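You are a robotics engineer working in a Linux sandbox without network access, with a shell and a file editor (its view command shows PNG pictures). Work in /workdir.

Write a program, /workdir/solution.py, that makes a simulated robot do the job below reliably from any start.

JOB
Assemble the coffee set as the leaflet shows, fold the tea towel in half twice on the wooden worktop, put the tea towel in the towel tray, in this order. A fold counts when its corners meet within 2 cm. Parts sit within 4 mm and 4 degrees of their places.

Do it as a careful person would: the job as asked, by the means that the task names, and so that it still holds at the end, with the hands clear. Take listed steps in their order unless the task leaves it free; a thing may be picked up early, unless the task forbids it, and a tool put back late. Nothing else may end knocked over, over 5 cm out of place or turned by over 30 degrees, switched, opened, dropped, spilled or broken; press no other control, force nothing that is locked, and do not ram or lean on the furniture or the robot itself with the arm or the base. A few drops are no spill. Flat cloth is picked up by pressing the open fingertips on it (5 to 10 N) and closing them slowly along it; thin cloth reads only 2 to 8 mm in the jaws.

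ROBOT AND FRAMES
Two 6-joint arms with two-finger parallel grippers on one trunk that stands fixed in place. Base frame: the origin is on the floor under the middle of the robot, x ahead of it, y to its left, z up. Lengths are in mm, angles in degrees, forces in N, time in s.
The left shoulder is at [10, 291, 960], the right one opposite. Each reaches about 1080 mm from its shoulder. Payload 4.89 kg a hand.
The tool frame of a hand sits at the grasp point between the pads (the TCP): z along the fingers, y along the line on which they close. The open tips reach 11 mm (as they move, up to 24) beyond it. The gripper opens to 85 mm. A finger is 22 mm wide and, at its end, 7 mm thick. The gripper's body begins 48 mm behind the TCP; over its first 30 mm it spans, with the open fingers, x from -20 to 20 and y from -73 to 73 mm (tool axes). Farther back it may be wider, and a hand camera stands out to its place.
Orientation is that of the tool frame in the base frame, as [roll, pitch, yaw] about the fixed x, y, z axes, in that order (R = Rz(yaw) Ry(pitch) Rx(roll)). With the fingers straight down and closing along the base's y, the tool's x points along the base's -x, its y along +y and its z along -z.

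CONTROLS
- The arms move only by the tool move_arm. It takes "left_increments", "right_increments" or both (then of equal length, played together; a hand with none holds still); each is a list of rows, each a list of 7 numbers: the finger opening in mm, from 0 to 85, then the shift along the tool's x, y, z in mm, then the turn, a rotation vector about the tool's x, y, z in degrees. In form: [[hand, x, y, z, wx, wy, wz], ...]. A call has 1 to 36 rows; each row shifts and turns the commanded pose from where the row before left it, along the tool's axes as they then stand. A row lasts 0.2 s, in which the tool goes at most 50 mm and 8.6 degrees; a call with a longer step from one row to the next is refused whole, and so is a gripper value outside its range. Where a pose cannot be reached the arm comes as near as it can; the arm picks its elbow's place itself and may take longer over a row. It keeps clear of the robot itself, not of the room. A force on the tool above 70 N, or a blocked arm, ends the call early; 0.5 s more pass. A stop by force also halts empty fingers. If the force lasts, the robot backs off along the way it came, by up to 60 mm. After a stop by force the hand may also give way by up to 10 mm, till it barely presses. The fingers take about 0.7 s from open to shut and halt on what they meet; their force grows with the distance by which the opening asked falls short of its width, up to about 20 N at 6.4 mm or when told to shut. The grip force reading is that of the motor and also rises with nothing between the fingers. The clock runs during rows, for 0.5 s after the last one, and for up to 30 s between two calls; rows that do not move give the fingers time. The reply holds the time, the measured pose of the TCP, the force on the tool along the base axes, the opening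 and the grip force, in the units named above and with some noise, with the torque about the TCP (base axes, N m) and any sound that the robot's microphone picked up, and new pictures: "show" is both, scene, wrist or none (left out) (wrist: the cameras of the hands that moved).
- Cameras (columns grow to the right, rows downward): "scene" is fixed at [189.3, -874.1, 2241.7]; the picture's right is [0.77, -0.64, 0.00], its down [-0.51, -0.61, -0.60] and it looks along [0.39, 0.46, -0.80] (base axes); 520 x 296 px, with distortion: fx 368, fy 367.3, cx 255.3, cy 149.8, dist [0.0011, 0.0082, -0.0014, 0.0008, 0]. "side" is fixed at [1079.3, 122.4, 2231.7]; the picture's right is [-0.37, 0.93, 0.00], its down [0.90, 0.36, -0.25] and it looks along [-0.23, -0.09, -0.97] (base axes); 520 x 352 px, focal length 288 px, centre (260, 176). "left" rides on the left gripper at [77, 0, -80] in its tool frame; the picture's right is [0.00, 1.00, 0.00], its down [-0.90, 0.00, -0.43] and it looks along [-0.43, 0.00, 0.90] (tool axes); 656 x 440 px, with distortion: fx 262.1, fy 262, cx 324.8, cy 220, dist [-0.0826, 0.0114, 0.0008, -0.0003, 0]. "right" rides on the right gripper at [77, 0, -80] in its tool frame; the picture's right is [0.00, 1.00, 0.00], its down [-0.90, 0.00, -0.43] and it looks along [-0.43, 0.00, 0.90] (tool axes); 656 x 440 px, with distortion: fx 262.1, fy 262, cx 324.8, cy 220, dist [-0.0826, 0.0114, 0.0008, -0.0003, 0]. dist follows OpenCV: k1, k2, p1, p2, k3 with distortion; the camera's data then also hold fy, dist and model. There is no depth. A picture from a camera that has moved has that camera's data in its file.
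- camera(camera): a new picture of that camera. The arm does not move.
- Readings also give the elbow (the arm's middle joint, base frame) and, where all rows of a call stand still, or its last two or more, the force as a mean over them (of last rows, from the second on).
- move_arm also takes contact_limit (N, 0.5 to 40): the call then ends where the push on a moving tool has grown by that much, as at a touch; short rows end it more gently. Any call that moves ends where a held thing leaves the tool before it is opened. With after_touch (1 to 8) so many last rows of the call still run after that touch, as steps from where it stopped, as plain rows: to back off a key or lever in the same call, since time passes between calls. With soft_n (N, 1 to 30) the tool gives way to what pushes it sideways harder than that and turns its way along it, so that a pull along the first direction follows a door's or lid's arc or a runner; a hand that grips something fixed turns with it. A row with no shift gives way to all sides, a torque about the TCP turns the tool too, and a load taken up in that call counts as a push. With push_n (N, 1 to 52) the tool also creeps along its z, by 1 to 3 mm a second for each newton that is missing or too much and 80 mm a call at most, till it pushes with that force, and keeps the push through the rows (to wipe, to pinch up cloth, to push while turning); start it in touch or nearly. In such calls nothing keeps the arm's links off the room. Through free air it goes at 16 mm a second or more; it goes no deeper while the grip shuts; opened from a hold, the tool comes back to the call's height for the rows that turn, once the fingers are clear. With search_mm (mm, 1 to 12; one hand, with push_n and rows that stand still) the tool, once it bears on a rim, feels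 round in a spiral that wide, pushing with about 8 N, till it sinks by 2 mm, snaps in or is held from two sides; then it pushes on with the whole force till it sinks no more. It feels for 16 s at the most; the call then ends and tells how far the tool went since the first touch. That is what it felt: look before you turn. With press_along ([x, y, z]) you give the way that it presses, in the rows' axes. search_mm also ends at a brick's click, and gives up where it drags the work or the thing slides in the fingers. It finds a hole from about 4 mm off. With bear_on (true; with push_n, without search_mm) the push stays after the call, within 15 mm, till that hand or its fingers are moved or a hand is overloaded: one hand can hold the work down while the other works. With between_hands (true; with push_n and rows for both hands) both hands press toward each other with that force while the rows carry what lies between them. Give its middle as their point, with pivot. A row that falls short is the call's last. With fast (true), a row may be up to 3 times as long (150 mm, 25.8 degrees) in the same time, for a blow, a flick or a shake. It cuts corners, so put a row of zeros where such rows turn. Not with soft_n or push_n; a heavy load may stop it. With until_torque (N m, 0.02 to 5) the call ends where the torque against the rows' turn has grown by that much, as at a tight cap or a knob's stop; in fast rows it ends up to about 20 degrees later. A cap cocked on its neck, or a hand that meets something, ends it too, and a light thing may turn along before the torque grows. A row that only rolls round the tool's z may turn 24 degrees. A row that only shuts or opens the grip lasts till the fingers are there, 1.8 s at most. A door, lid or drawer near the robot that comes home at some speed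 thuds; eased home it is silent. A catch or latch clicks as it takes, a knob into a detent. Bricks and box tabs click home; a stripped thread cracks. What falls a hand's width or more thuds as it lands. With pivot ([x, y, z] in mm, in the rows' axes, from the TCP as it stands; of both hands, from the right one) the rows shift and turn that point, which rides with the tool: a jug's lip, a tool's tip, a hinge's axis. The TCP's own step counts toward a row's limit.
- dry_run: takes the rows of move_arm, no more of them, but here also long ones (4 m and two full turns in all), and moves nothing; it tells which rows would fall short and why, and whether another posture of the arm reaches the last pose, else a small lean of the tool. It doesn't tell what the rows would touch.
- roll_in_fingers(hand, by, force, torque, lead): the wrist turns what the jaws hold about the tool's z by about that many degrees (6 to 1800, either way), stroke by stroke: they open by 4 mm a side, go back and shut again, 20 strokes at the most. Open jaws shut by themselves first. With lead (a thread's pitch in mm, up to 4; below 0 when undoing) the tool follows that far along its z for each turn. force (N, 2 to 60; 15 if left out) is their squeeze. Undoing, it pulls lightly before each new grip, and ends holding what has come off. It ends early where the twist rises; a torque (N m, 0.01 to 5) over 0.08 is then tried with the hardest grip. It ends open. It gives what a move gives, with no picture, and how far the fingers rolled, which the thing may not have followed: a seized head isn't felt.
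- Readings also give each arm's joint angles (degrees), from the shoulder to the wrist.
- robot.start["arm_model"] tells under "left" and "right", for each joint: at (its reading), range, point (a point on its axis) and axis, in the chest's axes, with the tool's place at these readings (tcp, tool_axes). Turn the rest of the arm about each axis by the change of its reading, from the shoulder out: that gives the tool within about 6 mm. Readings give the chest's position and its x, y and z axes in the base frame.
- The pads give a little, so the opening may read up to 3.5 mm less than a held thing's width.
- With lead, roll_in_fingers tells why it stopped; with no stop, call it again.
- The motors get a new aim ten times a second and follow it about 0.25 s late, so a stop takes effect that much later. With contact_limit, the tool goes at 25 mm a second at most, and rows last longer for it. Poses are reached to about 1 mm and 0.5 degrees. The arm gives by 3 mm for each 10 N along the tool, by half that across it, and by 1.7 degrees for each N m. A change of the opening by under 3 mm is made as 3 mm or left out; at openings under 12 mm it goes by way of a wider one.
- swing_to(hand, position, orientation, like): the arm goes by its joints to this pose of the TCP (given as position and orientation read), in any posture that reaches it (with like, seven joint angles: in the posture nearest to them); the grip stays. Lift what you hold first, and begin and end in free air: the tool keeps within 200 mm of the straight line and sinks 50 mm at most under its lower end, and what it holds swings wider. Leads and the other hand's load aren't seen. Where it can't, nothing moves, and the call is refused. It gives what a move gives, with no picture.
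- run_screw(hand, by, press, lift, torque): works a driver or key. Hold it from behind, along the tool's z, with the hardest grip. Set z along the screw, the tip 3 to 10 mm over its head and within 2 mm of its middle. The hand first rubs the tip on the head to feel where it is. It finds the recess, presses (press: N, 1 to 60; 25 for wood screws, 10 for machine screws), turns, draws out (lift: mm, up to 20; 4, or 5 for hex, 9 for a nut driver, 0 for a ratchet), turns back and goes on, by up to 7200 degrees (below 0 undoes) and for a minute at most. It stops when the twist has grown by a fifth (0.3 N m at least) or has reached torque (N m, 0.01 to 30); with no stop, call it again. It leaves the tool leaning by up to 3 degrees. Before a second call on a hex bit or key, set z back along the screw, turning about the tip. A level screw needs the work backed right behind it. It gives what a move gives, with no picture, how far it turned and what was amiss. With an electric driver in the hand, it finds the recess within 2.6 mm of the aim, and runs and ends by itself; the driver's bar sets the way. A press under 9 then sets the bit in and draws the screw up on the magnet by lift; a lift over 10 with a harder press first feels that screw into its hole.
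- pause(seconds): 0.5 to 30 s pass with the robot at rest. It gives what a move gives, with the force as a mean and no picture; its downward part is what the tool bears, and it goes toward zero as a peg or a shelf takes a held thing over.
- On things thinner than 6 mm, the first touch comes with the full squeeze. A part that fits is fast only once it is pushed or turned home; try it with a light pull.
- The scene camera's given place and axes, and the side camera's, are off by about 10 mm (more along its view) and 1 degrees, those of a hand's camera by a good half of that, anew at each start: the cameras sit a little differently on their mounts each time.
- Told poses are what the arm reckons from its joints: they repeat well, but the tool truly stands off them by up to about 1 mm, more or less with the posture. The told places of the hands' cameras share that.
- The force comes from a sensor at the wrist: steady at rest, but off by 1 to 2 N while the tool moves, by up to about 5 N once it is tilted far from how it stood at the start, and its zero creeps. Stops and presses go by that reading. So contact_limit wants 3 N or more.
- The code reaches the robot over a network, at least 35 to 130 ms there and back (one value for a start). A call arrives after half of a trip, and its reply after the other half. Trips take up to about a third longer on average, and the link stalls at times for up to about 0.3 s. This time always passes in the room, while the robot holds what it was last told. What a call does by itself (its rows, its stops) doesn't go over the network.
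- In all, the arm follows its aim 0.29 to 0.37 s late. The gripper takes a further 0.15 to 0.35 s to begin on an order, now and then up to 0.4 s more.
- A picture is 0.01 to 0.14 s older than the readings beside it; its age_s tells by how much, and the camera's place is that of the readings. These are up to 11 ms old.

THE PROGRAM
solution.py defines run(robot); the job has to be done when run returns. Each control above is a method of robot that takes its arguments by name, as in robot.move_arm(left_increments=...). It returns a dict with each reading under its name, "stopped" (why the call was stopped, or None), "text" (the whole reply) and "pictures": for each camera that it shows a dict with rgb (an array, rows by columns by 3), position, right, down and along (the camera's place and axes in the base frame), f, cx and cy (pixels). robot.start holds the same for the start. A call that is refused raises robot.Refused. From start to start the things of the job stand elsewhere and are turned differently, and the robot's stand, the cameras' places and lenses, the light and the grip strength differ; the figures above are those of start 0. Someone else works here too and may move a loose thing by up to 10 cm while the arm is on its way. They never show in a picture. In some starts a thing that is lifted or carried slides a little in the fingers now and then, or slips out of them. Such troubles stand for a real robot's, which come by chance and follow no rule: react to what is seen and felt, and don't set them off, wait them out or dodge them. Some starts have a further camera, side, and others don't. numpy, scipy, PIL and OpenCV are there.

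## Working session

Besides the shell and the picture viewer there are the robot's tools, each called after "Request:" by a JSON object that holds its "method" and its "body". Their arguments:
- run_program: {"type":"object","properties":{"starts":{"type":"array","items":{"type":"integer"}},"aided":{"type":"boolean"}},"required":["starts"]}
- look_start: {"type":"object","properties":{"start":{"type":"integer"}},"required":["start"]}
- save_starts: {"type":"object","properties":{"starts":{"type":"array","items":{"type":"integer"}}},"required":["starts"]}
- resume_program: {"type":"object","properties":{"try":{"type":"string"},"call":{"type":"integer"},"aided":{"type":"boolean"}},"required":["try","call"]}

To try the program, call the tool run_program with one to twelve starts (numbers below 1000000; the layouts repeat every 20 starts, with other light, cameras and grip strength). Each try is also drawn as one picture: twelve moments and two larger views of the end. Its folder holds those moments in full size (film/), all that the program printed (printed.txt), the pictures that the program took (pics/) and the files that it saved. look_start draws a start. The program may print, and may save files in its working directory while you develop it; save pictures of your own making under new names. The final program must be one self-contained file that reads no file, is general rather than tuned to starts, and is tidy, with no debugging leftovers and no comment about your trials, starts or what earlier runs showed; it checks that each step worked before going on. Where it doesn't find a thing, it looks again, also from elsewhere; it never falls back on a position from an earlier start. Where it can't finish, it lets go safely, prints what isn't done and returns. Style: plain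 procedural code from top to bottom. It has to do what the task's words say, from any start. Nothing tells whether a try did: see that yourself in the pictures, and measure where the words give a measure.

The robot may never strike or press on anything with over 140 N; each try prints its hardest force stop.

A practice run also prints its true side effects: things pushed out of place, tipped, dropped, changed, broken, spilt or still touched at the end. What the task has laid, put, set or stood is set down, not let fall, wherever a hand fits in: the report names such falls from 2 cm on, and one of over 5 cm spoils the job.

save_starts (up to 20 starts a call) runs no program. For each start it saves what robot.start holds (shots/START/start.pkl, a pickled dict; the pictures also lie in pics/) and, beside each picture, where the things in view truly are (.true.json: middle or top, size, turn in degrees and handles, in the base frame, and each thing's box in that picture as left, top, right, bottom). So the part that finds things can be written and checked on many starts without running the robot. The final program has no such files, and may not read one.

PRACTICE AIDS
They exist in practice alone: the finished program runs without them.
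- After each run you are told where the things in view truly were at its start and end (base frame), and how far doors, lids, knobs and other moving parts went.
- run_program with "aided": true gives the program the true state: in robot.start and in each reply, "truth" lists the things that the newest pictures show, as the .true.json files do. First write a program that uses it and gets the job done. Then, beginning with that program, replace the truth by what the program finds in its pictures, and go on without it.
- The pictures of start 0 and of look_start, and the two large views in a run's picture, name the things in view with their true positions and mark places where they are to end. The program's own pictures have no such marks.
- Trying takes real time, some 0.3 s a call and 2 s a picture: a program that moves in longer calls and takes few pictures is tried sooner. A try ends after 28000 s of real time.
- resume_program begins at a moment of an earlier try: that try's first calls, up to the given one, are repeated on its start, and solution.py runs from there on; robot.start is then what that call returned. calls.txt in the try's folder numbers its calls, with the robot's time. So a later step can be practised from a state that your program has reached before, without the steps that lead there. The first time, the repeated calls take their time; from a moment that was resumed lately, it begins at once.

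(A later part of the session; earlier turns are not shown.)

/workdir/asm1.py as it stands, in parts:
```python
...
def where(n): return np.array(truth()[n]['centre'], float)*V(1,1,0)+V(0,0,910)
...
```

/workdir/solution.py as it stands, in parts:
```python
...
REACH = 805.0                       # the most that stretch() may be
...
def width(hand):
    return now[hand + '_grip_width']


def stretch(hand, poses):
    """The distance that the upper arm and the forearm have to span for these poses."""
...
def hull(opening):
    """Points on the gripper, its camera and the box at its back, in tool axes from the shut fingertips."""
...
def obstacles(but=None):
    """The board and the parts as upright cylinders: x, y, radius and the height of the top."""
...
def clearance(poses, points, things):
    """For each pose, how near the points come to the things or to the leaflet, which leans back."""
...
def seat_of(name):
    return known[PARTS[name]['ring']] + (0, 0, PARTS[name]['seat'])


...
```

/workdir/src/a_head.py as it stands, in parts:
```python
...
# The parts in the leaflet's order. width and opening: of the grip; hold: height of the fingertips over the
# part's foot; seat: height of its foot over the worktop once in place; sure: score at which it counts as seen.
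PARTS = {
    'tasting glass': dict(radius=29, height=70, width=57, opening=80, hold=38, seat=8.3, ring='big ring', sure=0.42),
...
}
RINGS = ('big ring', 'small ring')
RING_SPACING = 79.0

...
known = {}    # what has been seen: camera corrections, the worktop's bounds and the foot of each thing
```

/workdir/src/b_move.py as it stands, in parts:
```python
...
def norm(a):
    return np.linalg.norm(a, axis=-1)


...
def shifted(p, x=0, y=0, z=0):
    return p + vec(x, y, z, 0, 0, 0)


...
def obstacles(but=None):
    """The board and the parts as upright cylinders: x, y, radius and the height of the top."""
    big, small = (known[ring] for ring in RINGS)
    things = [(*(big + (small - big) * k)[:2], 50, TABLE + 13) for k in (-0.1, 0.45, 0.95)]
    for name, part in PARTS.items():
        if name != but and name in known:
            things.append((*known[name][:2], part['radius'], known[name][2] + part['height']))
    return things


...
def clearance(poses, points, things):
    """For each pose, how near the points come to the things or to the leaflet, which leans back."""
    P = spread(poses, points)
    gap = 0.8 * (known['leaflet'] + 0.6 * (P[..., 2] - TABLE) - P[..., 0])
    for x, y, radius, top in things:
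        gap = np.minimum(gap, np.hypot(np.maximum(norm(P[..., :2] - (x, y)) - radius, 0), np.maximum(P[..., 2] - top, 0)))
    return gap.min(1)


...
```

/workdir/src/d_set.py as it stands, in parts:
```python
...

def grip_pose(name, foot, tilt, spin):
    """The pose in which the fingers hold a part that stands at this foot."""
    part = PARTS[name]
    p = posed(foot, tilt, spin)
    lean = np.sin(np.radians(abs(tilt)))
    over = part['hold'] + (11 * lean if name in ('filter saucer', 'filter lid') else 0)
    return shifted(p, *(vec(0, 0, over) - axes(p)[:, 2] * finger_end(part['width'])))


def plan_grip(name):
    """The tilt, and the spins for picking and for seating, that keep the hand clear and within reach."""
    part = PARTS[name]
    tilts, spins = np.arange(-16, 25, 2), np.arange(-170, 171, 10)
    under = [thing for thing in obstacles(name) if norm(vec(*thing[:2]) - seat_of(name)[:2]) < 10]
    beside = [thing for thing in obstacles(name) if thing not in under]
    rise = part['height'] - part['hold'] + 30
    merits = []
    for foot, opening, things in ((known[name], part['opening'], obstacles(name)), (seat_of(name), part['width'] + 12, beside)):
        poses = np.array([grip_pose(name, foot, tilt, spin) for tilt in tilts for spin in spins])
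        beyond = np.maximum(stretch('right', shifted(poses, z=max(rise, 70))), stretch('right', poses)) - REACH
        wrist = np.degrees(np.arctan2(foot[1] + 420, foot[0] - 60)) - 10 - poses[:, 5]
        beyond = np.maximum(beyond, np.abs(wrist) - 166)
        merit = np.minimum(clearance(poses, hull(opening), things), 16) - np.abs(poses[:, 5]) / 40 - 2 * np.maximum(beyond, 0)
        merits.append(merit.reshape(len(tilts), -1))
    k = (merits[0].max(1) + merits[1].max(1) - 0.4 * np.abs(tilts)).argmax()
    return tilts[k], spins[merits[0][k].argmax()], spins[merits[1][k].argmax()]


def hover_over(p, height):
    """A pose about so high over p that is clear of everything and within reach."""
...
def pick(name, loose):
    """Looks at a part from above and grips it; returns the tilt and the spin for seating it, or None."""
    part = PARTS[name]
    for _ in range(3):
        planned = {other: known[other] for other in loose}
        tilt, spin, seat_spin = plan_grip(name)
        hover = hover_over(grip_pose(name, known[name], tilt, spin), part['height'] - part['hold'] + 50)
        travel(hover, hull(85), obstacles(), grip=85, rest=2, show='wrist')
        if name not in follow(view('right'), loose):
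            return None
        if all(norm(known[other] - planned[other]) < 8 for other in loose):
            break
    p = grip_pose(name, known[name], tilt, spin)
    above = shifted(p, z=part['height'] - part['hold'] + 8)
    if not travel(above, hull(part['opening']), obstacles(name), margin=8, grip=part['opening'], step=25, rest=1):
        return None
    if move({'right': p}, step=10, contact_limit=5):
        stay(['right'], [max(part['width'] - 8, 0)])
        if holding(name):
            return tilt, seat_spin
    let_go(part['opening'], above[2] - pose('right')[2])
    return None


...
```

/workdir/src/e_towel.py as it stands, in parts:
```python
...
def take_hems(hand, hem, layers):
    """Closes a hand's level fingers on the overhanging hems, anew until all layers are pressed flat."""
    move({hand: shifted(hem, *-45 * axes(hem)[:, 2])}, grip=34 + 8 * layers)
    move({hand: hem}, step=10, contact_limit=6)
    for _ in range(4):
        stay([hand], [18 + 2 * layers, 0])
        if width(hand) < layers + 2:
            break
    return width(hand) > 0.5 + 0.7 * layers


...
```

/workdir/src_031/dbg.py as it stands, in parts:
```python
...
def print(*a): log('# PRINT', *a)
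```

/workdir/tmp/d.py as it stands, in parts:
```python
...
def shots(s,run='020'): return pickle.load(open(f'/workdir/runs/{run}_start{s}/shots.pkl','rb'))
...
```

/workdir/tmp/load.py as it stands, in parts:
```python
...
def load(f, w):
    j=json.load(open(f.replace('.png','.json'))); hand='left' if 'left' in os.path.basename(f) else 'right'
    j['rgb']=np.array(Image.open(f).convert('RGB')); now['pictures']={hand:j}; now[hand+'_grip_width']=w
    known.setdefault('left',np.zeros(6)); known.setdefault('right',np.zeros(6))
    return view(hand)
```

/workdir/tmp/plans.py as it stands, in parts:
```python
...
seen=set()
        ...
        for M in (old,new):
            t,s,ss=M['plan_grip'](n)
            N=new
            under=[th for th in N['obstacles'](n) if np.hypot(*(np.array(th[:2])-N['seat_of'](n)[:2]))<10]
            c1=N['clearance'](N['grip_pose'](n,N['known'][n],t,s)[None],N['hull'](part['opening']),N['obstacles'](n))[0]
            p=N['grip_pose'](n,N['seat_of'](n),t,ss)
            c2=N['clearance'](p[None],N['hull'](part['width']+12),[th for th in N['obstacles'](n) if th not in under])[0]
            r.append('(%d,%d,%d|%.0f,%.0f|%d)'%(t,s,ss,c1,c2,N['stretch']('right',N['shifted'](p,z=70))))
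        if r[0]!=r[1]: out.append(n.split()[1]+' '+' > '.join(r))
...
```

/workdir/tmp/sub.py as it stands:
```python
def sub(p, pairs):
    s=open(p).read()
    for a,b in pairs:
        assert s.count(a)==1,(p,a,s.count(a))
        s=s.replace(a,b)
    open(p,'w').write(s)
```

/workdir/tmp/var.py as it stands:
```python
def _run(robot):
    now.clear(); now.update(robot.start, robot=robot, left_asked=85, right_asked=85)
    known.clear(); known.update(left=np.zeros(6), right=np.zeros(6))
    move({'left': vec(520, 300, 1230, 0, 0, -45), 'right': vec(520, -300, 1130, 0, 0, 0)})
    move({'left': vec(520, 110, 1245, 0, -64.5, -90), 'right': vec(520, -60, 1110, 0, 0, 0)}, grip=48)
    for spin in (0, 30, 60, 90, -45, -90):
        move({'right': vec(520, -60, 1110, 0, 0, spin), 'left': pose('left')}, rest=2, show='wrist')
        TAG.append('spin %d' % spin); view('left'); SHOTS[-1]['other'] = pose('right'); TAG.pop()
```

```bash
cd /workdir && cat > tmp/slides.py <<'E'
import re,glob,numpy as np
n=0;out=[]
for f in sorted(glob.glob('runs/0*_start*/log.txt')):
    L=open(f).read()
    for m in re.finditer(r'set_down (\w+ \w+) -> (None|\[.*?\]) cpu \S+ in hand \[(.*?)\] held \[(.*?)\] tilt (\S+) w (\S+)',L):
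        n+=1; a,b=(np.array(m.group(k).split(),float) for k in (3,4))
        if np.abs(a-b).max()>3.5 or float(m.group(5))>4: out.append((m.group(1),f[5:18],'None' if m.group(2)=='None' else 'ok',(a-b).round(0),'tilt',m.group(5),'w',m.group(6)))
print(n)
for o in sorted(out,key=lambda o:o[0]): print(*o)
E
python3 tmp/slides.py; grep -h "filter lid\|milk pot" -A12 shots/0/pics/000_right.true.json 2>/dev/null | head -5; python3 -c "
import json,glob
f=sorted(glob.glob('shots/*/pics/000_side.true.json'))[0]
d=json.load(open(f)); d=d if isinstance(d,list) else d.get('things',d)
for t in d:
    if t['name'] in('milk pot','filter lid'): print(t)
"
```

```text
641
filter chamber 038_start751/ ok [ 1. -0.  4.] tilt 0 w 51.7
filter chamber 039_start752/ ok [-0. -0.  7.] tilt 1 w 51.5
filter chamber 061_start979/ None [18. -7. 81.] tilt 0 w 40.4
filter chamber 061_start987/ ok [-0. -0.  4.] tilt 0 w 50.9
filter lid 021_start49/l None [34. 30. 65.] tilt 0 w 7.2
filter lid 064_start2124 ok [-1. -1.  4.] tilt 1 w 15.7
filter press 028_start245/ ok [-1. -0.  7.] tilt 0 w 11.5
filter press 039_start765/ ok [-0. -0.  5.] tilt 0 w 11.6
filter press 039_start777/ None [ 7.  6. 82.] tilt 0 w 4.8
filter press 064_start2129 ok [-0. -0.  4.] tilt 1 w 11.5
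filter press 064_start2138 None [-24.  57. 145.] tilt 22 w 2.3
milk pot 021_start41/l ok [ 0. -0. 11.] tilt 1 w 36.4
milk pot 021_start45/l ok [ 0. -1. 15.] tilt 1 w 36.4
milk pot 028_start255/ ok [ 1.  0. 12.] tilt 0 w 36.3
milk pot 064_start2127 ok [ 1. -0. 11.] tilt 0 w 36.5
{"time_s": 0.0, "things": [{"name": "serving board", "centre": [790.0, -372.0, 916.0], "size": [160.0, 88.0, 13.0], "yaw": -84.0, "tilt": 0, "foot_top_z": [910.0, 923.0], "box": [428, 371, 457, 399]}, {"name": "tasting glass", "centre": [705.0, -215.0, 945.0], "size": [58.0, 58.0, 70.0], "yaw": 51.0, "tilt": 0, "foot_top_z": [910.0, 980.0], "box": [544, 334, 610, 389]}, {"name": "filter saucer", "centre": [912.0, -424.0, 919.0], "size": [80.0, 80.0, 18.0], "yaw": -157.0, "tilt": 0, "foot_top_z": [910.0, 928.0], "box": [413, 406, 452, 433]}, {"name": "filter chamber", "centre": [664.0, -522.0, 936.0], "size": [52.0, 52.0, 52.0], "yaw": 176.0, "tilt": 0, "foot_top_z": [910.0, 962.0], "box": [389, 326, 432, 375]}, {"name": "filter press", "centre": [765.0, -549.0, 930.0], "size": [44.0, 44.0, 41.0], "yaw": -149.0, "tilt": 0, "foot_top_z": [910.0, 951.0], "box": [370, 367, 395, 398]}, {"name": "filter lid", "centre": [666.0, -414.0, 923.0], "size": [56.0, 56.0, 27.0], "yaw": 2.0, "tilt": 0, "foot_top_z": [910.0, 937.0]}, {"name": "milk pot", "centre": [814.0, -162.0, 932.0], "size": [38.0, 38.0, 44.0], "yaw": -63.0, "tilt": 0, "foot_top_z": [910.0, 954.0]}, {"name": "tea towel", "centre": [883.0, 91.0, 911.0], "corners": [[738.0, 292.0, 911.0], [720.0, -110.0, 911.0], [1021.0, -120.0, 911.0], [1039.0, 283.0, 911.0]], "top_z": 913.0, "own_corners": [[720.0, -110.0, 911.0], [1021.0, -120.0, 911.0], [1039.0, 283.0, 911.0], [738.0, 292.0, 911.0]], "lies_open": 1.0, "box": [584, 345, 664, 433]}, {"name": "wooden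 worktop", "top": [890.0, -9.0, 910.0], "size": [1172.0, 596.0], "yaw": -90.0}, {"name": "towel tray", "top": [823.0, 460.0, 914.0], "size": [242.0, 292.0], "yaw": -91.0}]}
{'name': 'filter lid', 'centre': [666.0, -414.0, 923.0], 'size': [56.0, 56.0, 27.0], 'yaw': 2.0, 'tilt': 0, 'foot_top_z': [910.0, 937.0], 'box': [188, 127, 199, 138]}
{'name': 'milk pot', 'centre': [814.0, -162.0, 932.0], 'size': [38.0, 38.0, 44.0], 'yaw': -63.0, 'tilt': 0, 'foot_top_z': [910.0, 954.0], 'box': [223, 171, 232, 181]}
```

```bash
cd /workdir && python3 - <<'E'
exec(open('tmp/sub.py').read())
sub('src/a_head.py',[("""# part's foot; seat: height of its foot over the worktop once in place; sure: score at which it counts as seen.
""","""# part's foot; seat: height of its foot over the worktop once in place; sure: score at which it counts as seen.
"""),
("RINGS = ('big ring', 'small ring')\n","LID_PLATE = 8.5                     # the lid's height without its knob\nHIGH_HOLD = 27                      # the milk pot's hold where the hand cannot lean away from the lid\nRINGS = ('big ring', 'small ring')\n")])
sub('src/b_move.py',[("""            things.append((*known[name][:2], part['radius'], known[name][2] + part['height']))
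""","""            x, y, z = known[name]
            if name == 'filter lid':
                things += [(x, y, part['radius'], z + LID_PLATE), (x, y, part['width'] / 2, z + part['height'])]
            else:
                things.append((x, y, part['radius'], z + part['height']))
"""),
("""    \"\"\"For each pose, how near the points come to the things or to the leaflet, which leans back.\"\"\"""",
 """    \"\"\"For each pose, how near the points come to the things (below 0 inside them) or to the leaflet, which leans back.\"\"\""""),
("""        gap = np.minimum(gap, np.hypot(np.maximum(norm(P[..., :2] - (x, y)) - radius, 0), np.maximum(P[..., 2] - top, 0)))
""","""        out, up = norm(P[..., :2] - (x, y)) - radius, P[..., 2] - top
        gap = np.minimum(gap, np.where((out > 0) & (up > 0), np.hypot(out, up), np.maximum(out, up)))
""")])
sub('src/d_set.py',[("def grip_pose(name, foot, tilt, spin):","def grip_pose(name, foot, hold, tilt, spin):"),
("over = part['hold'] + (11","over = hold + (11"),
('''    """The tilt, and the spins for picking and for seating, that keep the hand clear and within reach."""''',
 '''    """The hold, the tilt and the spins for picking and for seating that keep the hand clear and within reach."""'''),
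("""    tilts, spins = np.arange(-16, 25, 2), np.arange(-170, 171, 10)
""","""    holds = [part['hold'], HIGH_HOLD] if name == 'milk pot' else [part['hold']]
    styles, spins = np.array(list(itertools.product(holds, range(-16, 25, 2)))), np.arange(-170, 171, 10)
"""),
("grip_pose(name, foot, tilt, spin) for tilt in tilts for spin in spins]","grip_pose(name, foot, *style, spin) for style in styles for spin in spins]"),
("merit.reshape(len(tilts), -1)","merit.reshape(len(styles), -1)"),
("""    k = (merits[0].max(1) + merits[1].max(1) - 0.4 * np.abs(tilts)).argmax()
    return tilts[k], spins""","""    k = (merits[0].max(1) + merits[1].max(1) - np.abs(styles) @ (0.7, 0.4)).argmax()
    return *styles[k], spins"""),
("tilt, spin, seat_spin = plan_grip(name)","hold, tilt, spin, seat_spin = plan_grip(name)"),
("hover_over(grip_pose(name, known[name], tilt, spin), part['height'] - part['hold'] + 50)","hover_over(grip_pose(name, known[name], hold, tilt, spin), part['height'] - hold + 50)"),
("""    p = grip_pose(name, known[name], tilt, spin)
    above = shifted(p, z=part['height'] - part['hold'] + 8)""","""    p = grip_pose(name, known[name], hold, tilt, spin)
    above = shifted(p, z=part['height'] - hold + 8)"""),
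])
s=open('tmp/plans.py').read()
s=s.replace("t,s,ss=M['plan_grip'](n)","*h,t,s,ss=M['plan_grip'](n); h=h[0] if h else part['hold']").replace("[n],t,s)","[n],h,t,s)").replace("(n),t,ss)","(n),h,t,ss)").replace("'(%d,%d,%d|%.0f,%.0f|%d)'%(t,","'(h%d %d,%d,%d|%.0f,%.0f|%d)'%(h,t,")
open('tmp/plans.py','w').write(s)
E
./mk.sh; python3 tmp/plans.py | sort -n
```

```text
1018 main.py
0 pot (h14 2,0,80|71,-3|691) > (h14 8,0,90|71,10|694)
1 pot (h14 2,0,70|51,-3|717) > (h14 8,0,90|63,11|720)
2 pot (h14 2,0,70|75,-2|641) > (h14 8,0,90|74,11|647)
3 pot (h14 2,0,-160|67,-3|782) > (h14 8,0,-140|67,9|802)
4 pot (h14 0,0,-160|65,-7|799) > (h14 0,0,-140|65,3|799)
5 pot (h14 2,0,-70|27,-3|691) > (h14 8,0,-90|29,11|706)
7 pot (h14 2,0,70|26,-3|668) > (h14 8,0,90|22,11|672)
8 pot (h14 2,0,60|39,-3|612) > (h14 8,0,70|41,10|603)
9 pot (h14 2,0,0|54,-0|697) > (h14 8,0,0|55,11|667)
10 pot (h14 2,0,0|49,-4|563) > (h14 8,0,20|40,11|535)
11 pot (h14 2,30,-10|19,0|629) > (h14 8,30,-10|14,11|600)
12 pot (h14 2,-10,-140|17,-4|771) > (h14 8,-10,-160|17,10|801)
13 pot (h14 2,0,70|66,-3|704) > (h14 8,0,90|78,11|703)
14 pot (h14 -2,0,-130|89,-3|802) > (h14 -2,0,160|89,2|801)
15 pot (h14 2,0,-60|181,-3|792) > (h14 8,0,-70|185,11|791)
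16 pot (h14 2,0,70|59,-3|683) > (h14 8,0,90|59,11|685)
17 pot (h14 2,0,-50|56,-3|639) > (h14 8,0,-70|53,11|642)
18 pot (h14 2,0,0|54,-1|634) > (h14 8,0,0|55,10|605)
19 pot (h14 2,10,70|19,-3|693) > (h14 8,-20,90|15,11|691)
```

```bash
cd /workdir && cat > tmp/plans2.py <<'E'
import re,glob,pickle,sys,numpy as np
exec(open('solution.py').read())
np.set_printoptions(precision=1,suppress=True,linewidth=200)
for d in ('064_start2124','068_start2294','068_start2283'):
    S=pickle.load(open(f'runs/{d}/shots.pkl','rb')); known.update(S['known']); n='milk pot'
    print(d,known['big ring'],known['small ring'])
    for h in (14,20,27):
        R=[]
        for t in range(-16,25,2):
            for s in range(-170,171,10):
                p=grip_pose(n,seat_of(n),h,t,s); f=seat_of(n)
                st=max(stretch('right',shifted(p,z=70)),stretch('right',p)); w=abs(np.degrees(np.arctan2(f[1]+420,f[0]-60))-10-s)
                if st<REACH+3 and w<167: R.append((round(clearance(p[None],hull(49),obstacles(n))[0],1),t,s,int(st)))
        print(h,sorted(R)[::-1][:6])
E
python3 tmp/plans2.py
```

```text
064_start2124 [ 827.5 -352.   910. ] [ 906.5 -350.5  910. ]
14 [(np.float64(4.5), 2, -140, 807), (np.float64(3.9), 2, 140, 806), (np.float64(2.9), 0, -140, 799), (np.float64(2.5), 0, 140, 799), (np.float64(0.9), -2, -140, 791), (np.float64(0.4), -2, 140, 792)]
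20 [(np.float64(3.0), 0, -140, 802), (np.float64(2.5), 0, 140, 802), (np.float64(0.9), -2, -140, 794), (np.float64(0.4), -2, 140, 794), (np.float64(-1.2), -4, -140, 786), (np.float64(-1.3), 0, 150, 802)]
27 [(np.float64(3.4), 0, 160, 804), (np.float64(3.4), 0, 150, 804), (np.float64(3.4), 0, -150, 804), (np.float64(3.4), 0, -160, 804), (np.float64(3.4), 0, -170, 804), (np.float64(3.0), 0, -140, 804)]
068_start2294 [ 837.5 -333.5  910. ] [ 913.  -308.5  910. ]
14 [(np.float64(1.6), -2, 160, 801), (np.float64(0.3), -2, -120, 804), (np.float64(-0.5), -4, 160, 792), (np.float64(-1.8), -4, -120, 798), (np.float64(-2.5), -6, 160, 783), (np.float64(-3.0), -2, -130, 802)]
20 [(np.float64(1.6), -2, 160, 803), (np.float64(0.3), -2, -120, 806), (np.float64(-0.5), -4, 160, 794), (np.float64(-1.8), -4, -120, 800), (np.float64(-2.5), -6, 160, 785), (np.float64(-3.0), -2, -130, 805)]
27 [(np.float64(2.0), -2, 160, 806), (np.float64(1.5), -2, -130, 807), (np.float64(1.5), -2, -140, 806), (np.float64(1.5), -2, -150, 805), (np.float64(1.5), -2, -160, 805), (np.float64(0.2), -4, 160, 797)]
068_start2283 [ 801.5 -463.5  910. ] [ 880.5 -460.5  910. ]
14 [(np.float64(8.8), 8, -140, 802), (np.float64(8.2), 8, 140, 805), (np.float64(6.7), 6, 140, 797), (np.float64(6.7), 6, -140, 795), (np.float64(6.2), 8, -150, 806), (np.float64(5.4), 6, -170, 802)]
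20 [(np.float64(9.3), 8, -140, 804), (np.float64(6.9), 6, -140, 797), (np.float64(6.7), 6, 140, 800), (np.float64(5.6), 6, -170, 804), (np.float64(5.2), 4, 140, 792), (np.float64(4.9), 4, -140, 790)]
27 [(np.float64(10.7), 8, -140, 807), (np.float64(10.2), 6, -170, 807), (np.float64(9.6), 6, 150, 805), (np.float64(9.2), 6, -140, 800), (np.float64(9.2), 6, -150, 803), (np.float64(9.1), 6, -160, 806)]
```

```bash
cd /workdir && python3 - <<'E'
exec(open('tmp/sub.py').read())
sub('src/a_head.py',[("HIGH_HOLD = 27 ","HIGH_HOLD = 29 ")])
sub('src/d_set.py',[("def plan_grip(name):","def plan_grip(name, hold):"),
("""    holds = [part['hold'], HIGH_HOLD] if name == 'milk pot' else [part['hold']]
    styles, spins = np.array(list(itertools.product(holds, range(-16, 25, 2)))), np.arange(-170, 171, 10)
""","""    tilts, spins = np.arange(-16, 25, 2), np.arange(-170, 171, 10)
"""),
("grip_pose(name, foot, *style, spin) for style in styles for spin in spins]","grip_pose(name, foot, hold, tilt, spin) for tilt in tilts for spin in spins]"),
("merit.reshape(len(styles), -1)","merit.reshape(len(tilts), -1)"),
("    rise = part['height'] - part['hold'] + 30\n","    rise = part['height'] - hold + 30\n"),
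("shifted(poses, z=max(rise, 70))","shifted(poses, z=max(rise, 70) - hold + part['hold'])"),
("""    k = (merits[0].max(1) + merits[1].max(1) - np.abs(styles) @ (0.7, 0.4)).argmax()
    return *styles[k], spins""","""    k = (merits[0].max(1) + merits[1].max(1) - 0.4 * np.abs(tilts)).argmax()
    if name == 'milk pot' and hold < HIGH_HOLD and merits[1][k].max() < 3:
        return plan_grip(name, HIGH_HOLD)
    return hold, tilts[k], spins"""),
("hold, tilt, spin, seat_spin = plan_grip(name)","hold, tilt, spin, seat_spin = plan_grip(name, part['hold'])"),
])
sub('src/d_set.py',[("    rise = part['height'] - hold + 30\n","    rise = max(part['height'] + 30, part['hold'] + 70) - hold\n"),
("shifted(poses, z=max(rise, 70) - hold + part['hold'])","shifted(poses, z=rise)")])
s=open('tmp/plans.py').read()
s=s.replace("M['plan_grip'](n);","M['plan_grip'](*((n,part['hold']) if M is new else (n,)));")
open('tmp/plans.py','w').write(s)
E
./mk.sh; python3 tmp/plans.py | sort -n | cut -c1-200; sed -n '/^def plan_grip/,/^def hover_over/p' solution.py
```

```text
1019 main.py
0 pot (h14 2,0,80|71,-3|691) > (h14 8,0,90|71,10|694)
1 pot (h14 2,0,70|51,-3|717) > (h14 8,0,90|63,11|720)
2 pot (h14 2,0,70|75,-2|641) > (h14 8,0,90|74,11|647)
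3 pot (h14 2,0,-160|67,-3|782) > (h14 8,0,-140|67,9|802)
4 pot (h14 0,0,-160|65,-7|799) > (h29 0,0,-150|72,5|805)
5 pot (h14 2,0,-70|27,-3|691) > (h14 8,0,-90|29,11|706)
7 pot (h14 2,0,70|26,-3|668) > (h14 8,0,90|22,11|672)
8 pot (h14 2,0,60|39,-3|612) > (h14 8,0,70|41,10|603)
9 pot (h14 2,0,0|54,-0|697) > (h14 8,0,0|55,11|667)
10 pot (h14 2,0,0|49,-4|563) > (h14 8,0,20|40,11|535)
11 pot (h14 2,30,-10|19,0|629) > (h14 8,30,-10|14,11|600)
12 pot (h14 2,-10,-140|17,-4|771) > (h14 8,-10,-160|17,10|801)
13 pot (h14 2,0,70|66,-3|704) > (h14 8,0,90|78,11|703)
14 pot (h14 -2,0,-130|89,-3|802) > (h29 -2,0,-130|94,3|808)
15 pot (h14 2,0,-60|181,-3|792) > (h14 8,0,-70|185,11|791)
16 pot (h14 2,0,70|59,-3|683) > (h14 8,0,90|59,11|685)
17 pot (h14 2,0,-50|56,-3|639) > (h14 8,0,-70|53,11|642)
18 pot (h14 2,0,0|54,-1|634) > (h14 8,0,0|55,10|605)
19 pot (h14 2,10,70|19,-3|693) > (h14 8,-20,90|15,11|691)
def plan_grip(name, hold):
    """The hold, the tilt and the spins for picking and for seating that keep the hand clear and within reach."""
    part = PARTS[name]
    tilts, spins = np.arange(-16, 25, 2), np.arange(-170, 171, 10)
    under = [thing for thing in obstacles(name) if norm(vec(*thing[:2]) - seat_of(name)[:2]) < 10]
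    beside = [thing for thing in obstacles(name) if thing not in under]
    rise = max(part['height'] + 30, part['hold'] + 70) - hold
    merits = []
    for foot, opening, things in ((known[name], part['opening'], obstacles(name)), (seat_of(name), part['width'] + 12, beside)):
        poses = np.array([grip_pose(name, foot, hold, tilt, spin) for tilt in tilts for spin in spins])
        beyond = np.maximum(stretch('right', shifted(poses, z=rise)), stretch('right', poses)) - REACH
        wrist = np.degrees(np.arctan2(foot[1] + 420, foot[0] - 60)) - 10 - poses[:, 5]
        beyond = np.maximum(beyond, np.abs(wrist) - 166)
        merit = np.minimum(clearance(poses, hull(opening), things), 16) - np.abs(poses[:, 5]) / 40 - 2 * np.maximum(beyond, 0)
        merits.append(merit.reshape(len(tilts), -1))
    k = (merits[0].max(1) + merits[1].max(1) - 0.4 * np.abs(tilts)).argmax()
    if name == 'milk pot' and hold < HIGH_HOLD and merits[1][k].max() < 3:
        return plan_grip(name, HIGH_HOLD)
    return hold, tilts[k], spins[merits[0][k].argmax()], spins[merits[1][k].argmax()]


def hover_over(p, height):
```

```bash
cd /workdir && python3 - <<'E'
exec(open('tmp/sub.py').read())
sub('src/e_towel.py',[("return width(hand) > 0.5 + 0.7 * layers","return width(hand) > 0.8 + 0.55 * layers")])
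E
: > tmp/var.py; ./mk.sh src/dbg.py src/dbg2.py tmp/var.py; grep -nE "^ASIDE|^SIDE_OVER|^WAY_UP|skew =" solution.py
```

```text
1019 main.py
46:ASIDE = 3                           # how far the first fold sets the top layer to the right
49:SIDE_OVER = {'left': -14, 'right': 13}
56:WAY_UP = ((-2, 3, 76), (-3, 25, 68), (10, 80, 48), (45, 150, 30), (90, 235, 30))
936:    skew = corners[1, 0] - corners[2, 0] + 7
```

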